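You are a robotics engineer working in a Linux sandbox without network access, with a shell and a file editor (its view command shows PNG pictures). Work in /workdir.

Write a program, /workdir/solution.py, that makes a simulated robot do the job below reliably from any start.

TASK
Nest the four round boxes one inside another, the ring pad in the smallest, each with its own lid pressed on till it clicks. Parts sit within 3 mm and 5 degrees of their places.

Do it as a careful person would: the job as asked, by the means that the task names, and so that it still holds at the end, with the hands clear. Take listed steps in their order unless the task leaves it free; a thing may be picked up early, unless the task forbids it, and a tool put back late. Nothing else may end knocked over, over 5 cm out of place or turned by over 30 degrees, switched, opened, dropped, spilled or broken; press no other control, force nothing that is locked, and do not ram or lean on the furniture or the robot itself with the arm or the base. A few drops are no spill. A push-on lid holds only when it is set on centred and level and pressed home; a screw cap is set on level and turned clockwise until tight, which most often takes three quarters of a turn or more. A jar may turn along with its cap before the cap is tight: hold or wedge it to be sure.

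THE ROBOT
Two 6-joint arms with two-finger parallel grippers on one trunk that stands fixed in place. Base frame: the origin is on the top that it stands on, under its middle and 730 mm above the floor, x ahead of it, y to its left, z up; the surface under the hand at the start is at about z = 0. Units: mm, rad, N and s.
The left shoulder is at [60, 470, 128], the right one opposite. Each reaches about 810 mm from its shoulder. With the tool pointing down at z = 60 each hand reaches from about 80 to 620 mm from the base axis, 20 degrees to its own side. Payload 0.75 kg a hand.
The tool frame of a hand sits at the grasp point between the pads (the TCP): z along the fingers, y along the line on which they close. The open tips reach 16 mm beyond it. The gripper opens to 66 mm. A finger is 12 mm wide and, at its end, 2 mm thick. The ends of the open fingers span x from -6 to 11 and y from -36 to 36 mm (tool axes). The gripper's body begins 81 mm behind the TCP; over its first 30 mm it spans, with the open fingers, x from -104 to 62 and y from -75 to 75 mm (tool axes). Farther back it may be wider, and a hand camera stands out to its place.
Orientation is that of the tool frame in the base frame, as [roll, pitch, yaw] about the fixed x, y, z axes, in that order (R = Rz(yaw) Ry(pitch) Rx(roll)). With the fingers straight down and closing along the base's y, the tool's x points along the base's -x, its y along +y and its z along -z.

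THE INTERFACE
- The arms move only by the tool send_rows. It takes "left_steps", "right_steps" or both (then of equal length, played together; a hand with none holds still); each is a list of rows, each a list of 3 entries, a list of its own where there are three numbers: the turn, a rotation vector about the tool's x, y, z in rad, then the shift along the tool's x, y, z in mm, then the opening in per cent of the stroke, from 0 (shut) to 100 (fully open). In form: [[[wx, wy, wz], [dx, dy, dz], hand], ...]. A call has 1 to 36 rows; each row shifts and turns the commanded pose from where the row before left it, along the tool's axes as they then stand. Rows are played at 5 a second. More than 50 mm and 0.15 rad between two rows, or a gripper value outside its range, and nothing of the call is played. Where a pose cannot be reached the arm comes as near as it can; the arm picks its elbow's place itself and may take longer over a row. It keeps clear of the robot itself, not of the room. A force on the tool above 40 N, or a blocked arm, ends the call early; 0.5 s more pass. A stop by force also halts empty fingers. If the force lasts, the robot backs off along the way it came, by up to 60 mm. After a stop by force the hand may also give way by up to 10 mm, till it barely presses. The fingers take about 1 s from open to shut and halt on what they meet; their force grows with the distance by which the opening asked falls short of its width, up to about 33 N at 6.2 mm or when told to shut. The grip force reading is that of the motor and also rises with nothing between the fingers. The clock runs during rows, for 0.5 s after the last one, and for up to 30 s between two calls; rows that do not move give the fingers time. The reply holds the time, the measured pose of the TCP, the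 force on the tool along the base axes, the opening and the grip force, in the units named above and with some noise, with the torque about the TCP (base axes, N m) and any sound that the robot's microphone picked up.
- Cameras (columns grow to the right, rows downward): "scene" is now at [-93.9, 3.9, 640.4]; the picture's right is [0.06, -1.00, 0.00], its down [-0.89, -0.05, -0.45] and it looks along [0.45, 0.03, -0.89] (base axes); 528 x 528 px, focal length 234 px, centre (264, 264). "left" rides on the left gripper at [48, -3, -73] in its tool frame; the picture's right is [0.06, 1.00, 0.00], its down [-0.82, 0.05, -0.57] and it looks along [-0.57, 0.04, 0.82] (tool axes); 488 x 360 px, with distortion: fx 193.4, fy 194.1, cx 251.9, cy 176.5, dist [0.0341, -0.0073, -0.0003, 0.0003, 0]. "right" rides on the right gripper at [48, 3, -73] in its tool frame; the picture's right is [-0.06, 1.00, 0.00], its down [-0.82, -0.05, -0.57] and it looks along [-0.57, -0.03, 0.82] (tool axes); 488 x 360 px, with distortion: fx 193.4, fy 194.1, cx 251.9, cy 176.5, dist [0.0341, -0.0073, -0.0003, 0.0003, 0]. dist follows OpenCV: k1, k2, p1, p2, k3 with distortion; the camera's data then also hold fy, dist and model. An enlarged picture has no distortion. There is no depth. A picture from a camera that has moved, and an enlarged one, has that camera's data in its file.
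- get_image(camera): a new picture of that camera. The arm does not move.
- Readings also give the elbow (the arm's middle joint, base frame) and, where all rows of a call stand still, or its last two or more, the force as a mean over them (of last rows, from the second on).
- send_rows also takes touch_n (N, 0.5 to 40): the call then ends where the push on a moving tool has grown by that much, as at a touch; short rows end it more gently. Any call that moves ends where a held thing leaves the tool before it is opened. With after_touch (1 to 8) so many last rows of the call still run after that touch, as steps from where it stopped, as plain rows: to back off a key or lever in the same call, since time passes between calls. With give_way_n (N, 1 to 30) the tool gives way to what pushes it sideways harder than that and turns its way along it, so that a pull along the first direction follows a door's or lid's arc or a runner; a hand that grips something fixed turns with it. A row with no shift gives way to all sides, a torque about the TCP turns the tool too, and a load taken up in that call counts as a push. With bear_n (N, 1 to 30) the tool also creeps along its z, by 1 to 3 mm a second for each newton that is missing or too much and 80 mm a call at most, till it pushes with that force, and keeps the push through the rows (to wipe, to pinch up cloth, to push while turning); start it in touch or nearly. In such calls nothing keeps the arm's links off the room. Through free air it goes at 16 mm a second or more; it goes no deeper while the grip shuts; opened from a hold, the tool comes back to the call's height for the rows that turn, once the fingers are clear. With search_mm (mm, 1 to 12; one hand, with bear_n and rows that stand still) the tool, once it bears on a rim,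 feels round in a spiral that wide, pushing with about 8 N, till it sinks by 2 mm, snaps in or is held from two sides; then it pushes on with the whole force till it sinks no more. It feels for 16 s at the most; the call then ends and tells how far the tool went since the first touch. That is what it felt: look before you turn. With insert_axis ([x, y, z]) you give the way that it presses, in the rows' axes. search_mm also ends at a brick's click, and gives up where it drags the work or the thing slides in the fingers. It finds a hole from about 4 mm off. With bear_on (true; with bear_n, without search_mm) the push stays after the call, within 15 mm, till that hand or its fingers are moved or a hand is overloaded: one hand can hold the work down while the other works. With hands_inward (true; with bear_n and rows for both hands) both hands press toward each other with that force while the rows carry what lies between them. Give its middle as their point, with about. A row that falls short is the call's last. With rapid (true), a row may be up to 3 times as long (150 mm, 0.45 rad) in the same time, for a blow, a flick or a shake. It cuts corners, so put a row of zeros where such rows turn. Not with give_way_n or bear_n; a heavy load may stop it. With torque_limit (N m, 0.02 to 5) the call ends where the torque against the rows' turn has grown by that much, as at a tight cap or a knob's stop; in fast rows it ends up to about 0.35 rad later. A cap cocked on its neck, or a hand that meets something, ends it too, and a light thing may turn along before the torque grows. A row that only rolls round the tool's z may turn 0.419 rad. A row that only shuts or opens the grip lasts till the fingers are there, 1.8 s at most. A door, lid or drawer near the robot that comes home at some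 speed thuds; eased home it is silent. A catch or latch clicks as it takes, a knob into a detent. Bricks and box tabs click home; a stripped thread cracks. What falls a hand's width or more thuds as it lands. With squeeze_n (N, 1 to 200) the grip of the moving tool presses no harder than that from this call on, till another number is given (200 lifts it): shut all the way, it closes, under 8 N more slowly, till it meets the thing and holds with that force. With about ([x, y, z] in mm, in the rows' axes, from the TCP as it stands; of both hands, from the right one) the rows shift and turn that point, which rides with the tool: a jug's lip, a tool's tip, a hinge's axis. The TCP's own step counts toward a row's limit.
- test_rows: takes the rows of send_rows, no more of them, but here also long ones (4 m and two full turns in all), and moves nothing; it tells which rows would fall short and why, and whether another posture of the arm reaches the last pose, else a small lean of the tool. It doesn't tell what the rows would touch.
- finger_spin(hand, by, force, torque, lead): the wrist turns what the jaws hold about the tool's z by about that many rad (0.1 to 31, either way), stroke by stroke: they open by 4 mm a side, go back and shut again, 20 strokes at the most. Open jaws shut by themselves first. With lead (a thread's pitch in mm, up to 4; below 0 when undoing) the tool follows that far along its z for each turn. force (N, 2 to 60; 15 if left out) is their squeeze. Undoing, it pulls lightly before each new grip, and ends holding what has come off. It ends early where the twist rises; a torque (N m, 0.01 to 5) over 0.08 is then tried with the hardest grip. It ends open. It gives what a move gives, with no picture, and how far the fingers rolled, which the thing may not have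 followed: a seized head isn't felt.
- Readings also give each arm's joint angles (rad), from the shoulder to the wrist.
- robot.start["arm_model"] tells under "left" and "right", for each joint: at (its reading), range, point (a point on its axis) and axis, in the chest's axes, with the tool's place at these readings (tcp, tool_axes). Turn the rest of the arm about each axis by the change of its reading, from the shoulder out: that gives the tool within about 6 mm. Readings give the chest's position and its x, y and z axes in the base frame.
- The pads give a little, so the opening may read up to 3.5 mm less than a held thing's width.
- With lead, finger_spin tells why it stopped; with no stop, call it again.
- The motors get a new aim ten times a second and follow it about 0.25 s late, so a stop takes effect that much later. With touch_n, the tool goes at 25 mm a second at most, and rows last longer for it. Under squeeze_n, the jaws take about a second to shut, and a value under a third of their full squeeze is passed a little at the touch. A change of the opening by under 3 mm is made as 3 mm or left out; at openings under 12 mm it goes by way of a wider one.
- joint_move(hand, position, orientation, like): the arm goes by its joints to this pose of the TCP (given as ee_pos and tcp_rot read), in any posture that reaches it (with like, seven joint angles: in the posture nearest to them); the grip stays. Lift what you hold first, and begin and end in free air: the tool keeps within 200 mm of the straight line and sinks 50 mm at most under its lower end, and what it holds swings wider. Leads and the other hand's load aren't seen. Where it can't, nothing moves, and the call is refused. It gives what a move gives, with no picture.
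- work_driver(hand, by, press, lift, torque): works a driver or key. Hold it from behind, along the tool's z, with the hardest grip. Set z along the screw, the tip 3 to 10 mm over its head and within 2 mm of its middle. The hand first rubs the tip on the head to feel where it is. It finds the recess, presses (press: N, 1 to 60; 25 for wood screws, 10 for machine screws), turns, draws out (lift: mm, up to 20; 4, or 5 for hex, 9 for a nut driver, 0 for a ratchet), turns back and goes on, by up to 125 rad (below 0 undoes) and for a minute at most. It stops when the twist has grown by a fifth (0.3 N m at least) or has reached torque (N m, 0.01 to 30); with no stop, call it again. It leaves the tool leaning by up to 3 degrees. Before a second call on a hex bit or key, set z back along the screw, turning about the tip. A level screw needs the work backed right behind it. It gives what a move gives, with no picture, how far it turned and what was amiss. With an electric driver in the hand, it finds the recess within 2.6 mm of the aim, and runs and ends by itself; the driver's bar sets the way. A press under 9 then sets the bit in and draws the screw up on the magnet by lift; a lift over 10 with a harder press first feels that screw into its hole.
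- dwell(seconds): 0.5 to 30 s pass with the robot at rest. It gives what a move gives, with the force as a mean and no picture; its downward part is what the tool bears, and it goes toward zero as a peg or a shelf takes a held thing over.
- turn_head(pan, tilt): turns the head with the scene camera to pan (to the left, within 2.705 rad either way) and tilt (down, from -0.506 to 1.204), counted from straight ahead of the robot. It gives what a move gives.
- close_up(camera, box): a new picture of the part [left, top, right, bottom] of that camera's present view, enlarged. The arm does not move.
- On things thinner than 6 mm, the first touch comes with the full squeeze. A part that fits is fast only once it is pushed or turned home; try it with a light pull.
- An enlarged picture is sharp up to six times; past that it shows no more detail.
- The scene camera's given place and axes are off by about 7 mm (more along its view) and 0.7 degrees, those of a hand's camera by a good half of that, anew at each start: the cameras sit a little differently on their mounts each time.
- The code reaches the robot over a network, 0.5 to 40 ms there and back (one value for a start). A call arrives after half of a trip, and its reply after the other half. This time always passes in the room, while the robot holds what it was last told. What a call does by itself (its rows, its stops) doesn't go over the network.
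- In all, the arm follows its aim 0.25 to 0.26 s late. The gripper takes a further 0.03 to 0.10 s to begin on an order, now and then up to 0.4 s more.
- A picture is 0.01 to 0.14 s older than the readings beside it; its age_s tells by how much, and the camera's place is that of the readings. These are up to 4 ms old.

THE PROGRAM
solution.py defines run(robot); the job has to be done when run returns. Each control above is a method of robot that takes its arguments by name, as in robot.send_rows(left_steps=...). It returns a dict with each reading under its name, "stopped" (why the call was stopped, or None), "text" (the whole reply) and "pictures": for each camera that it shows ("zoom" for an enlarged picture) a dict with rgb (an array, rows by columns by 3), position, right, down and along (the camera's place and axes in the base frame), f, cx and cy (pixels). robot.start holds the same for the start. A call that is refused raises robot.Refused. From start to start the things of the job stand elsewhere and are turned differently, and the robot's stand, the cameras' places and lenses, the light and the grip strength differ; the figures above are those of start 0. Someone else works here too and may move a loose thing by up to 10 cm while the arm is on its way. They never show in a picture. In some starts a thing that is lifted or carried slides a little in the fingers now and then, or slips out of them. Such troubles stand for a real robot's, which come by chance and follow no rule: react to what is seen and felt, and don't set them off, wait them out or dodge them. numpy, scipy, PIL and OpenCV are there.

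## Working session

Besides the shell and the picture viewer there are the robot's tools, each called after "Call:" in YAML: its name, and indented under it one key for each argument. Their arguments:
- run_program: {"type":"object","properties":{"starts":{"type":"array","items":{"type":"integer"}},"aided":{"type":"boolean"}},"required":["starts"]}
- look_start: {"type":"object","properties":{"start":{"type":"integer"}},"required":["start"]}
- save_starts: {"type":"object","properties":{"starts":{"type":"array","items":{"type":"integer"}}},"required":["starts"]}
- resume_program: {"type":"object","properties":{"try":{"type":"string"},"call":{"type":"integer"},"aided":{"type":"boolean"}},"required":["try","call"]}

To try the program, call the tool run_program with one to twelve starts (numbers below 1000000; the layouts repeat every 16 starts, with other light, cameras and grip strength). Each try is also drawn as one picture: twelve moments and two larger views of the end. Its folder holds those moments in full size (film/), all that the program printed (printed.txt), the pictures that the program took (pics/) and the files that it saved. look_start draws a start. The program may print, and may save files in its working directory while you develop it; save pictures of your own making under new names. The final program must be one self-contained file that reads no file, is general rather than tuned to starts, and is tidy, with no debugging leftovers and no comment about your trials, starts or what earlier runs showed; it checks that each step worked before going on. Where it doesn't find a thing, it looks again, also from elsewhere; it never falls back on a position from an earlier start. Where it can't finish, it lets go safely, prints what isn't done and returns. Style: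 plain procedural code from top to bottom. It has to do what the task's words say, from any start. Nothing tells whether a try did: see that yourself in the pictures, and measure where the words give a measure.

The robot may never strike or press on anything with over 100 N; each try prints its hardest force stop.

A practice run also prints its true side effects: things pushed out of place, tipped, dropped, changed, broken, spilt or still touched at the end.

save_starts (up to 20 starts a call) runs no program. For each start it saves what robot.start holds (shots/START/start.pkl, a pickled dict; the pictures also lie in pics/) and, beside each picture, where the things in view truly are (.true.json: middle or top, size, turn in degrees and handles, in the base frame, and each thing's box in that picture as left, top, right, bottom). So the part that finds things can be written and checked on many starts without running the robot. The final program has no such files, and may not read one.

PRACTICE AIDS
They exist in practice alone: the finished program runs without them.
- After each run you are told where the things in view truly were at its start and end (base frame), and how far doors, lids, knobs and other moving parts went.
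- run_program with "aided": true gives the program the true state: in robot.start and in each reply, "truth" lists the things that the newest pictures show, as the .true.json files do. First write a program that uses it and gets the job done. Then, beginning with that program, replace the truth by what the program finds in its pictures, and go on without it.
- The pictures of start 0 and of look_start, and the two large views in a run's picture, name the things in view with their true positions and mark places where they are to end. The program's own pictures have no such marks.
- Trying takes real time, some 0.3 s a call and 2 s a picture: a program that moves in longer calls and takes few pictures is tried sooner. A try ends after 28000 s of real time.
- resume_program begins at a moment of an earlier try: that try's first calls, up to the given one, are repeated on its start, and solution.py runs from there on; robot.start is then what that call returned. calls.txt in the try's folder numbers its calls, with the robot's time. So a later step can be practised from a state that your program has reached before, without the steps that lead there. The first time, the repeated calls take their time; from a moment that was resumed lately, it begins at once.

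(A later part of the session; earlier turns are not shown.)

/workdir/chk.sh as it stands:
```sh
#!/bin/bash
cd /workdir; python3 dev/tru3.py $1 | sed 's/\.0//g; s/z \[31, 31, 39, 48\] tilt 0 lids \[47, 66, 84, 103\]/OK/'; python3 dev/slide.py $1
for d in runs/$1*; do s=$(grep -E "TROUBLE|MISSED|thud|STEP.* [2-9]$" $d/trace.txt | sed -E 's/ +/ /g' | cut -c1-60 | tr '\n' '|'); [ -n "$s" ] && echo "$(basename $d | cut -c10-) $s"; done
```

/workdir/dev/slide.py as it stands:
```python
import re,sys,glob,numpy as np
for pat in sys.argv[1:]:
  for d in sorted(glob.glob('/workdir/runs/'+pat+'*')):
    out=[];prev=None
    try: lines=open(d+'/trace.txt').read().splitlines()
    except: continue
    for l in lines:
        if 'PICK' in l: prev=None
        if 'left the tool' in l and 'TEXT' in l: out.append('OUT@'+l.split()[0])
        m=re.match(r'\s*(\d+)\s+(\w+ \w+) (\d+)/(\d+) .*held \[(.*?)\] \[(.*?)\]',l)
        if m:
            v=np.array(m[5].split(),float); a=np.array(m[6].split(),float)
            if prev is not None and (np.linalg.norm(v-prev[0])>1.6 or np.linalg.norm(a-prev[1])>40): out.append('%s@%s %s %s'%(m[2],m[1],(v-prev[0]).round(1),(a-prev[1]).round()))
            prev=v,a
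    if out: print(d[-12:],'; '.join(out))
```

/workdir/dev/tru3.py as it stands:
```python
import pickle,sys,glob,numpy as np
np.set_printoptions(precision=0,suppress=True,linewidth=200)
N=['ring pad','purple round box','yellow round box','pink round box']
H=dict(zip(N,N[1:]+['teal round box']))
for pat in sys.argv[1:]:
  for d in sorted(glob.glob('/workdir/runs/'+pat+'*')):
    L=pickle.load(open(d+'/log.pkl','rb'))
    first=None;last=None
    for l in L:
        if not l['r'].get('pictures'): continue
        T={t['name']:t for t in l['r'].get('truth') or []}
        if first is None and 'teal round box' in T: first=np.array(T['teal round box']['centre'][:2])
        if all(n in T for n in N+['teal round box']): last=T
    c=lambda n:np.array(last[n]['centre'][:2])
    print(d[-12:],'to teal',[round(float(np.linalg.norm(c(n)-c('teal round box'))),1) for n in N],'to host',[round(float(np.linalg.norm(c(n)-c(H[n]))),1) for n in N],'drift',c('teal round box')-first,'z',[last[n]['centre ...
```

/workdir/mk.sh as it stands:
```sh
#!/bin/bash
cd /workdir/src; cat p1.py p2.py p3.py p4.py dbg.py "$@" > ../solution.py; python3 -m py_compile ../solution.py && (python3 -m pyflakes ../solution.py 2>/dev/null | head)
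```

Call:
run_program:
  starts: [113,123,125,126,127,128,129,130,131,132,133,134]
  aided: true

```text
start 113: the program ran to its end; ended at 713 s after 436 calls; force stops 0; side effects: none; picture: runs/027_start113/film.png
truly, at the start (base frame, mm): pink round box middle [147.0, -266.0, 45.0], turned -121.0 degrees; yellow round box middle [440.0, 147.0, 34.0], turned 15.0 degrees; purple round box middle [143.0, -8.0, 22.0], turned -97.0 degrees; ring pad middle [169.0, 77.0, 20.0], turned 113.0 degrees; teal round lid middle [223.0, 299.0, 28.0], turned 69.0 degrees; pink round lid middle [393.0, -229.0, 26.0], turned 81.0 degrees; yellow round lid middle [412.0, 284.0, 25.0], turned 29.0 degrees; purple round lid middle [446.0, -8.0, 23.0], turned 94.0 degrees; teal round box middle [295.0, 5.0, 57.0], turned -90.0 degrees; round box board middle [295.0, 5.0, 5.0], turned 90.0 degrees
truly, at the end (base frame, mm): teal round lid middle [295.0, 5.0, 103.0], turned 53.0 degrees

start 123: the program ran to its end; ended at 702 s after 424 calls; force stops 0; side effects: none; picture: runs/027_start123/film.png
truly, at the start (base frame, mm): pink round box middle [213.0, -243.0, 45.0], turned -172.0 degrees; yellow round box middle [471.0, 153.0, 34.0], turned -4.0 degrees; purple round box middle [201.0, -62.0, 22.0], turned -113.0 degrees; ring pad middle [205.0, 10.0, 20.0], turned 138.0 degrees; teal round lid middle [268.0, 142.0, 28.0], turned -173.0 degrees; pink round lid middle [415.0, -232.0, 26.0], turned 21.0 degrees; yellow round lid middle [432.0, 289.0, 24.0], turned 4.0 degrees; purple round lid middle [497.0, -91.0, 23.0], turned 58.0 degrees; teal round box middle [345.0, -45.0, 57.0], turned -90.0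 degrees; round box board middle [345.0, -45.0, 5.0], turned 90.0 degrees
truly, at the end (base frame, mm): teal round lid middle [346.0, -45.0, 103.0], turned -176.0 degrees; teal round box middle [346.0, -45.0, 57.0], turned -90.0 degrees; round box board middle [345.0, -45.0, 5.0], turned 90.0 degrees

start 125: the program ran to its end; ended at 720 s after 428 calls; force stops 0; side effects: none; picture: runs/027_start125/film.png
truly, at the start (base frame, mm): pink round box middle [248.0, -228.0, 45.0], turned -13.0 degrees; yellow round box middle [384.0, 109.0, 34.0], turned -10.0 degrees; purple round box middle [214.0, -15.0, 22.0], turned 147.0 degrees; ring pad middle [220.0, 60.0, 20.0], turned -90.0 degrees; teal round lid middle [268.0, 269.0, 28.0], turned 11.0 degrees; pink round lid middle [453.0, -368.0, 25.0], turned 51.0 degrees; yellow round lid middle [471.0, 248.0, 25.0], turned -64.0 degrees; purple round lid middle [478.0, -80.0, 23.0], turned 81.0 degrees; teal round box middle [345.0, -45.0, 57.0], turned -90.0 degrees; round box board middle [345.0, -45.0, 5.0], turned 90.0 degrees
truly, at the end (base frame, mm): teal round lid middle [345.0, -43.0, 103.0], turned -2.0 degrees; teal round box middle [345.0, -43.0, 57.0], turned -91.0 degrees
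Trying again: the purple box is not where it should be

start 126: the program ran to its end; ended at 614 s after 384 calls; force stops 0; side effects: none; picture: runs/027_start126/film.png
truly, at the start (base frame, mm): pink round box middle [127.0, -276.0, 44.0], turned 149.0 degrees; yellow round box middle [439.0, 66.0, 34.0], turned -23.0 degrees; purple round box middle [183.0, -140.0, 22.0], turned -117.0 degrees; ring pad middle [145.0, -15.0, 20.0], turned -153.0 degrees; teal round lid middle [217.0, 234.0, 28.0], turned -78.0 degrees; pink round lid middle [378.0, -177.0, 26.0], turned 97.0 degrees; yellow round lid middle [435.0, 235.0, 25.0], turned 123.0 degrees; purple round lid middle [260.0, -201.0, 23.0], turned 98.0 degrees; teal round box middle [295.0, 5.0, 57.0], turned -90.0 degrees; round box board middle [295.0, 5.0, 5.0], turned 90.0 degrees
truly, at the end (base frame, mm): teal round lid middle [294.0, 6.0, 103.0], turned -84.0 degrees

start 127: the program ran to its end; ended at 726 s after 436 calls; force stops 0; side effects: none; picture: runs/027_start127/film.png
truly, at the start (base frame, mm): pink round box middle [182.0, -294.0, 45.0], turned -43.0 degrees; yellow round box middle [510.0, 117.0, 33.0], turned 24.0 degrees; purple round box middle [216.0, -152.0, 22.0], turned 16.0 degrees; ring pad middle [249.0, 67.0, 20.0], turned 167.0 degrees; teal round lid middle [283.0, 190.0, 28.0], turned -90.0 degrees; pink round lid middle [400.0, -295.0, 26.0], turned -5.0 degrees; yellow round lid middle [445.0, 230.0, 25.0], turned -90.0 degrees; purple round lid middle [480.0, -127.0, 23.0], turned -44.0 degrees; teal round box middle [345.0, -45.0, 57.0], turned -90.0 degrees; round box board middle [345.0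, -45.0, 5.0], turned 90.0 degrees
truly, at the end (base frame, mm): teal round lid middle [345.0, -44.0, 103.0], turned -100.0 degrees; teal round box middle [345.0, -44.0, 57.0], turned -90.0 degrees; round box board middle [345.0, -45.0, 5.0], turned 90.0 degrees
Trying again: the pink box is not where it should be

start 128: the program ran to its end; ended at 682 s after 416 calls; force stops 0; side effects: none; picture: runs/027_start128/film.png
truly, at the start (base frame, mm): pink round box middle [151.0, -274.0, 45.0], turned 16.0 degrees; yellow round box middle [401.0, 136.0, 34.0], turned -106.0 degrees; purple round box middle [118.0, -97.0, 22.0], turned 144.0 degrees; ring pad middle [100.0, -25.0, 20.0], turned -48.0 degrees; teal round lid middle [177.0, 292.0, 28.0], turned -169.0 degrees; pink round lid middle [354.0, -170.0, 26.0], turned 98.0 degrees; yellow round lid middle [348.0, 330.0, 25.0], turned 98.0 degrees; purple round lid middle [402.0, 10.0, 23.0], turned -98.0 degrees; teal round box middle [245.0, 5.0, 57.0], turned -90.0 degrees; round box board middle [245.0, 5.0, 5.0], turned 90.0 degrees
truly, at the end (base frame, mm): teal round lid middle [245.0, 5.0, 103.0], turned 180.0 degrees

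start 129: the program ran to its end; ended at 659 s after 407 calls; force stops 0; side effects: none; picture: runs/027_start129/film.png
truly, at the start (base frame, mm): pink round box middle [147.0, -266.0, 45.0], turned -121.0 degrees; yellow round box middle [440.0, 147.0, 34.0], turned 15.0 degrees; purple round box middle [143.0, -8.0, 22.0], turned -97.0 degrees; ring pad middle [169.0, 77.0, 20.0], turned 113.0 degrees; teal round lid middle [223.0, 299.0, 28.0], turned 69.0 degrees; pink round lid middle [393.0, -229.0, 26.0], turned 81.0 degrees; yellow round lid middle [412.0, 284.0, 25.0], turned 29.0 degrees; purple round lid middle [446.0, -8.0, 23.0], turned 94.0 degrees; teal round box middle [295.0, 5.0, 57.0], turned -90.0 degrees; round box board middle [295.0, 5.0, 5.0], turned 90.0 degrees
truly, at the end (base frame, mm): teal round lid middle [295.0, 5.0, 103.0], turned 54.0 degrees
Trying again: the left arm was stopped: stopped in row 7 (left hand): the held thing left the tool; the commanded pose is now the measured one

start 130: the program ran to its end; ended at 721 s after 436 calls; force stops 0; side effects: none; picture: runs/027_start130/film.png
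truly, at the start (base frame, mm): pink round box middle [249.0, -391.0, 43.0], turned 157.0 degrees; yellow round box middle [486.0, 102.0, 34.0], turned 10.0 degrees; purple round box middle [204.0, -128.0, 22.0], turned 159.0 degrees; ring pad middle [237.0, 45.0, 20.0], turned 89.0 degrees; teal round lid middle [289.0, 256.0, 28.0], turned -72.0 degrees; pink round lid middle [484.0, -298.0, 26.0], turned -35.0 degrees; yellow round lid middle [480.0, 264.0, 23.0], turned -47.0 degrees; purple round lid middle [306.0, -182.0, 23.0], turned -19.0 degrees; teal round box middle [345.0, -45.0, 57.0], turned -90.0 degrees; round box board middle [345.0, -45.0, 5.0], turned 90.0 degrees
truly, at the end (base frame, mm): teal round lid middle [345.0, -41.0, 103.0], turned -90.0 degrees; teal round box middle [345.0, -41.0, 57.0], turned -88.0 degrees; round box board middle [345.0, -45.0, 5.0], turned 90.0 degrees

start 131: the program ran to its end; ended at 741 s after 457 calls; force stops 1, the hardest at 46 N; side effects: none; picture: runs/027_start131/film.png
truly, at the start (base frame, mm): pink round box middle [136.0, -297.0, 45.0], turned 104.0 degrees; yellow round box middle [459.0, 117.0, 33.0], turned 103.0 degrees; purple round box middle [196.0, -159.0, 22.0], turned -119.0 degrees; ring pad middle [183.0, 91.0, 20.0], turned 167.0 degrees; teal round lid middle [233.0, 240.0, 28.0], turned -90.0 degrees; pink round lid middle [400.0, -288.0, 26.0], turned 35.0 degrees; yellow round lid middle [429.0, 346.0, 21.0], turned 129.0 degrees; purple round lid middle [432.0, 8.0, 23.0], turned 28.0 degrees; teal round box middle [295.0, 5.0, 57.0], turned -90.0 degrees; round box board middle [295.0, 5.0, 5.0], turned 90.0 degrees
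truly, at the end (base frame, mm): teal round lid middle [294.0, 6.0, 103.0], turned -100.0 degrees
Trying again: the right arm was stopped: stopped in row 13 (right hand): the force on the tool passed its limit at 46 N (the readings are from after the stop); the commanded pose is now the measured one

start 132: the program ran to its end; ended at 628 s after 399 calls; force stops 0; side effects: none; picture: runs/027_start132/film.png
truly, at the start (base frame, mm): pink round box middle [173.0, -255.0, 45.0], turned 161.0 degrees; yellow round box middle [449.0, 114.0, 34.0], turned 92.0 degrees; purple round box middle [151.0, -38.0, 22.0], turned 177.0 degrees; ring pad middle [149.0, 58.0, 20.0], turned 69.0 degrees; teal round lid middle [233.0, 240.0, 28.0], turned -90.0 degrees; pink round lid middle [387.0, -182.0, 26.0], turned 103.0 degrees; yellow round lid middle [393.0, 354.0, 22.0], turned 113.0 degrees; purple round lid middle [366.0, -337.0, 20.0], turned -168.0 degrees; teal round box middle [295.0, 5.0, 57.0], turned -90.0 degrees; round box board middle [295.0, 5.0, 5.0], turned 90.0 degrees
truly, at the end (base frame, mm): teal round lid middle [295.0, 6.0, 103.0], turned -101.0 degrees

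start 133: the program ran to its end; ended at 750 s after 469 calls; force stops 0; side effects: none; picture: runs/027_start133/film.png
truly, at the start (base frame, mm): pink round box middle [170.0, -280.0, 45.0], turned -28.0 degrees; yellow round box middle [390.0, 170.0, 34.0], turned -90.0 degrees; purple round box middle [190.0, -120.0, 22.0], turned -90.0 degrees; ring pad middle [147.0, -23.0, 20.0], turned 41.0 degrees; teal round lid middle [219.0, 325.0, 28.0], turned 31.0 degrees; pink round lid middle [392.0, -256.0, 26.0], turned -48.0 degrees; yellow round lid middle [426.0, 288.0, 25.0], turned 28.0 degrees; purple round lid middle [405.0, -105.0, 23.0], turned -90.0 degrees; teal round box middle [295.0, 5.0, 57.0], turned -90.0 degrees; round box board middle [295.0, 5.0, 5.0], turned 90.0 degrees
truly, at the end (base frame, mm): teal round lid middle [295.0, 5.0, 103.0], turned 10.0 degrees
Trying again: the grey pad is not where it should be
Trying again: the right arm was stopped: stopped in row 9 (right hand): the held thing left the tool; the commanded pose is now the measured one
Trying again: the right arm was stopped: stopped in row 9 (right hand): the held thing left the tool; the commanded pose is now the measured one

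start 134: the program ran to its end; ended at 639 s after 398 calls; force stops 0; side effects: none; picture: runs/027_start134/film.png
truly, at the start (base frame, mm): pink round box middle [184.0, -282.0, 45.0], turned 88.0 degrees; yellow round box middle [450.0, 141.0, 34.0], turned 77.0 degrees; purple round box middle [159.0, -158.0, 22.0], turned 40.0 degrees; ring pad middle [175.0, 23.0, 20.0], turned 5.0 degrees; teal round lid middle [223.0, 302.0, 28.0], turned -56.0 degrees; pink round lid middle [353.0, -273.0, 26.0], turned 5.0 degrees; yellow round lid middle [441.0, 296.0, 25.0], turned 149.0 degrees; purple round lid middle [435.0, -95.0, 23.0], turned 74.0 degrees; teal round box middle [295.0, 5.0, 57.0], turned -90.0 degrees; round box board middle [295.0, 5.0, 5.0], turned 90.0 degrees
truly, at the end (base frame, mm): teal round lid middle [294.0, 6.0, 103.0], turned -74.0 degrees
```

```bash
cd /workdir && ./mk.sh && wc -l src/*.py solution.py && ls runs | tail -15 && grep "RESULT pad felt" runs/027*/trace.txt | cut -c1-200; ./chk.sh 027
```

```text
    39 src/dbg.py
   717 src/p1.py
   228 src/p2.py
   192 src/p3.py
   383 src/p4.py
    29 src/x1.py
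    26 src/x2.py
    31 src/x3.py
    15 src/x4.py
    29 src/x5.py
    28 src/x6.py
  1559 solution.py
  3276 total
026_start122
026_start123
026_start124
027_start113
027_start123
027_start125
027_start126
027_start127
027_start128
027_start129
027_start130
027_start131
027_start132
027_start133
027_start134
runs/027_start113/trace.txt:  249 RESULT pad felt at [ 0.89  0.63 19.33]
runs/027_start123/trace.txt:  246 RESULT pad felt at [ 0.78  0.9  19.73]
runs/027_start125/trace.txt:  257 RESULT pad felt at [-0.25  1.73 20.46]
runs/027_start126/trace.txt:  223 RESULT pad felt at [ 0.57  0.57 21.52]
runs/027_start127/trace.txt:  232 RESULT pad felt at [ 0.12  1.09 18.47]
runs/027_start128/trace.txt:  246 RESULT pad felt at [-0.6  -0.02 21.37]
runs/027_start129/trace.txt:  257 RESULT pad felt at [ 0.1   1.3  20.63]
runs/027_start130/trace.txt:  232 RESULT pad felt at [ 0.4  -0.96 20.6 ]
runs/027_start131/trace.txt:  267 RESULT pad felt at [-0.31  0.61 20.1 ]
runs/027_start132/trace.txt:  236 RESULT pad felt at [-0.15  0.39 20.68]
runs/027_start133/trace.txt:  241 RESULT pad felt at [ 0.38  0.01 19.84]
runs/027_start134/trace.txt:  232 RESULT pad felt at [ 0.15  0.53 20.44]
027_start113 to teal [0, 1, 0, 1.4] to host [1, 1, 1.4, 1.4] drift [0. 0.] OK
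027_start123 to teal [1.4, 1.4, 1, 1] to host [0, 1, 1.4, 1] drift [1. 0.] OK
027_start125 to teal [0, 0, 0, 0] to host [0, 0, 0, 0] drift [0. 2.] OK
027_start126 to teal [1.4, 0, 1.4, 1] to host [1.4, 1.4, 1, 1] drift [-1.  1.] OK
027_start127 to teal [1, 1, 1, 1] to host [0, 1.4, 1.4, 1] drift [0. 1.] OK
027_start128 to teal [1, 1, 1.4, 1.4] to host [0, 1, 0, 1.4] drift [0. 0.] OK
027_start129 to teal [1.4, 1, 0, 0] to host [1, 1, 0, 0] drift [0. 0.] OK
027_start130 to teal [1, 0, 0, 0] to host [1, 0, 0, 0] drift [0. 4.] OK
027_start131 to teal [0, 1, 1.4, 1] to host [1, 1, 1, 1] drift [-1.  1.] OK
027_start132 to teal [1, 1, 1, 1] to host [0, 0, 0, 1] drift [0. 1.] OK
027_start133 to teal [0, 0, 1, 1] to host [0, 1, 0, 1] drift [0. 0.] OK
027_start134 to teal [0, 0, 0, 1] to host [0, 0, 1, 1] drift [-1.  1.] OK
027_start113 yellow box@365 [-1.6  0.   0.2] [42. -2.]; pink lid@592 [1.  0.1 5.7] [-6.  2.]; teal lid@681 [ 0.4 -0.1  5.4] [-7. -2.]
027_start125 purple lid@281 [2.  0.1 3.3] [9. 8.]; teal lid@687 [-0.1  0.2  2.8] [-8. -3.]
027_start128 grey pad@211 [0.4 0.1 1.9] [-1.  1.]
027_start129 OUT@605; teal lid@635 [ 0.6 -0.2  6.8] [-3. -1.]
027_start130 purple lid@258 [-0.4 -0.  -1.6] [20.  0.]
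027_start131 yellow lid@504 [ 1.4 -1.2  5.1] [ 5. -9.]
027_start132 purple lid@263 [-0.2  0.1  2. ] [-2. -3.]; yellow box@350 [-1.8  0.2  0.3] [45. -7.]
027_start133 OUT@301; OUT@585
113  34 TROUBLE-INJECT purple box [130.8 -10. 9. ] edge| 65 TROUBLE-INJECT grey pad [112.04 80. 0. ] mat| 103 TROUBLE-INJECT purple lid [462.26 -10. 9. ] edge|
123  38 TROUBLE-INJECT purple box [178.54 -60. 9. ] edge| 67 TROUBLE-INJECT grey pad [160.74 10. 0. ] mat| 109 TROUBLE-INJECT purple lid [535.34 -90. 0. ] mat|
125  32 TROUBLE-INJECT purple box [172.32 -20. 9. ] edge| 71 TROUBLE-INJECT grey pad [156.91 60. 0. ] mat| 102 TROUBLE-INJECT purple lid [507.67 -80. 9. ] edge| 163 TROUBLE the purple box is not where it should be| 207 STEP the ring pad in the purple box 2|
126  33 TROUBLE-INJECT purple box [ 124.52 -150. 9. ] edge| 63 TROUBLE-INJECT grey pad [125.65 -20. 9. ] edge| 94 TROUBLE-INJECT purple lid [459.79 -90. 9. ] edge|
127  33 TROUBLE-INJECT purple box [ 154.94 -150. 0. ] mat| 63 TROUBLE-INJECT grey pad [159.19 70. 0. ] mat| 101 TROUBLE-INJECT purple lid [ 533.79 -130. 0. ] mat| 282 TROUBLE the pink box is not where it should be|
128  34 TROUBLE-INJECT purple box [ 56.9 -100. 0. ] mat| 64 TROUBLE-INJECT grey pad [80.15 80. 9. ] edge| 98 TROUBLE-INJECT purple lid [435.75 10. 0. ] mat|
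129  43 TROUBLE-INJECT purple box [104.8 -40. 0. ] mat| 76 TROUBLE-INJECT grey pad [127.75 70. 9. ] edge| 116 TROUBLE-INJECT purple lid [483.65 -10. 0. ] mat| 605 TROUBLE the left arm was stopped: stopped in row 7 (lef|
130  32 TROUBLE-INJECT purple box [ 156.18 -130. 0. ] mat| 61 TROUBLE-INJECT grey pad [160.43 50. 0. ] mat| 100 TROUBLE-INJECT purple lid [ 535.03 -180. 0. ] mat|
131  39 TROUBLE-INJECT purple box [ 112.36 -160. 0. ] mat| 69 TROUBLE-INJECT grey pad [116.61 90. 0. ] mat| 108 TROUBLE-INJECT purple lid [464.31 0. 9. ] edge| 229 TROUBLE the right arm was stopped: stopped in row 13 (r| 243 MISSED purple box 13 152| 243 STEP the ring pad in the purple box 2|
132  33 TROUBLE-INJECT purple box [135.25 -40. 9. ] edge| 62 TROUBLE-INJECT grey pad [117.43 60. 0. ] mat| 102 TROUBLE-INJECT purple lid [470.95 -90. 9. ] edge|
133  33 TROUBLE-INJECT purple box [ 129.39 -120. 9. ] edge| 62 TROUBLE-INJECT grey pad [130.15 -20. 9. ] edge| 96 TROUBLE-INJECT purple lid [ 462.42 -100. 9. ] edge| 180 TROUBLE the grey pad is not where it should be| 190 STEP the ring pad in the purple box 2| 301 TROUBLE the right arm was stopped: stopped in row 9 (ri| 585 TROUBLE the right arm was stopped: stopped in row 9 (ri| 742 MISSED teal lid 27 92|
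134  32 TROUBLE-INJECT purple box [ 138.86 -160. 9. ] edge| 62 TROUBLE-INJECT grey pad [134.16 20. 9. ] edge| 102 TROUBLE-INJECT purple lid [ 471.06 -100. 9. ] edge|
```

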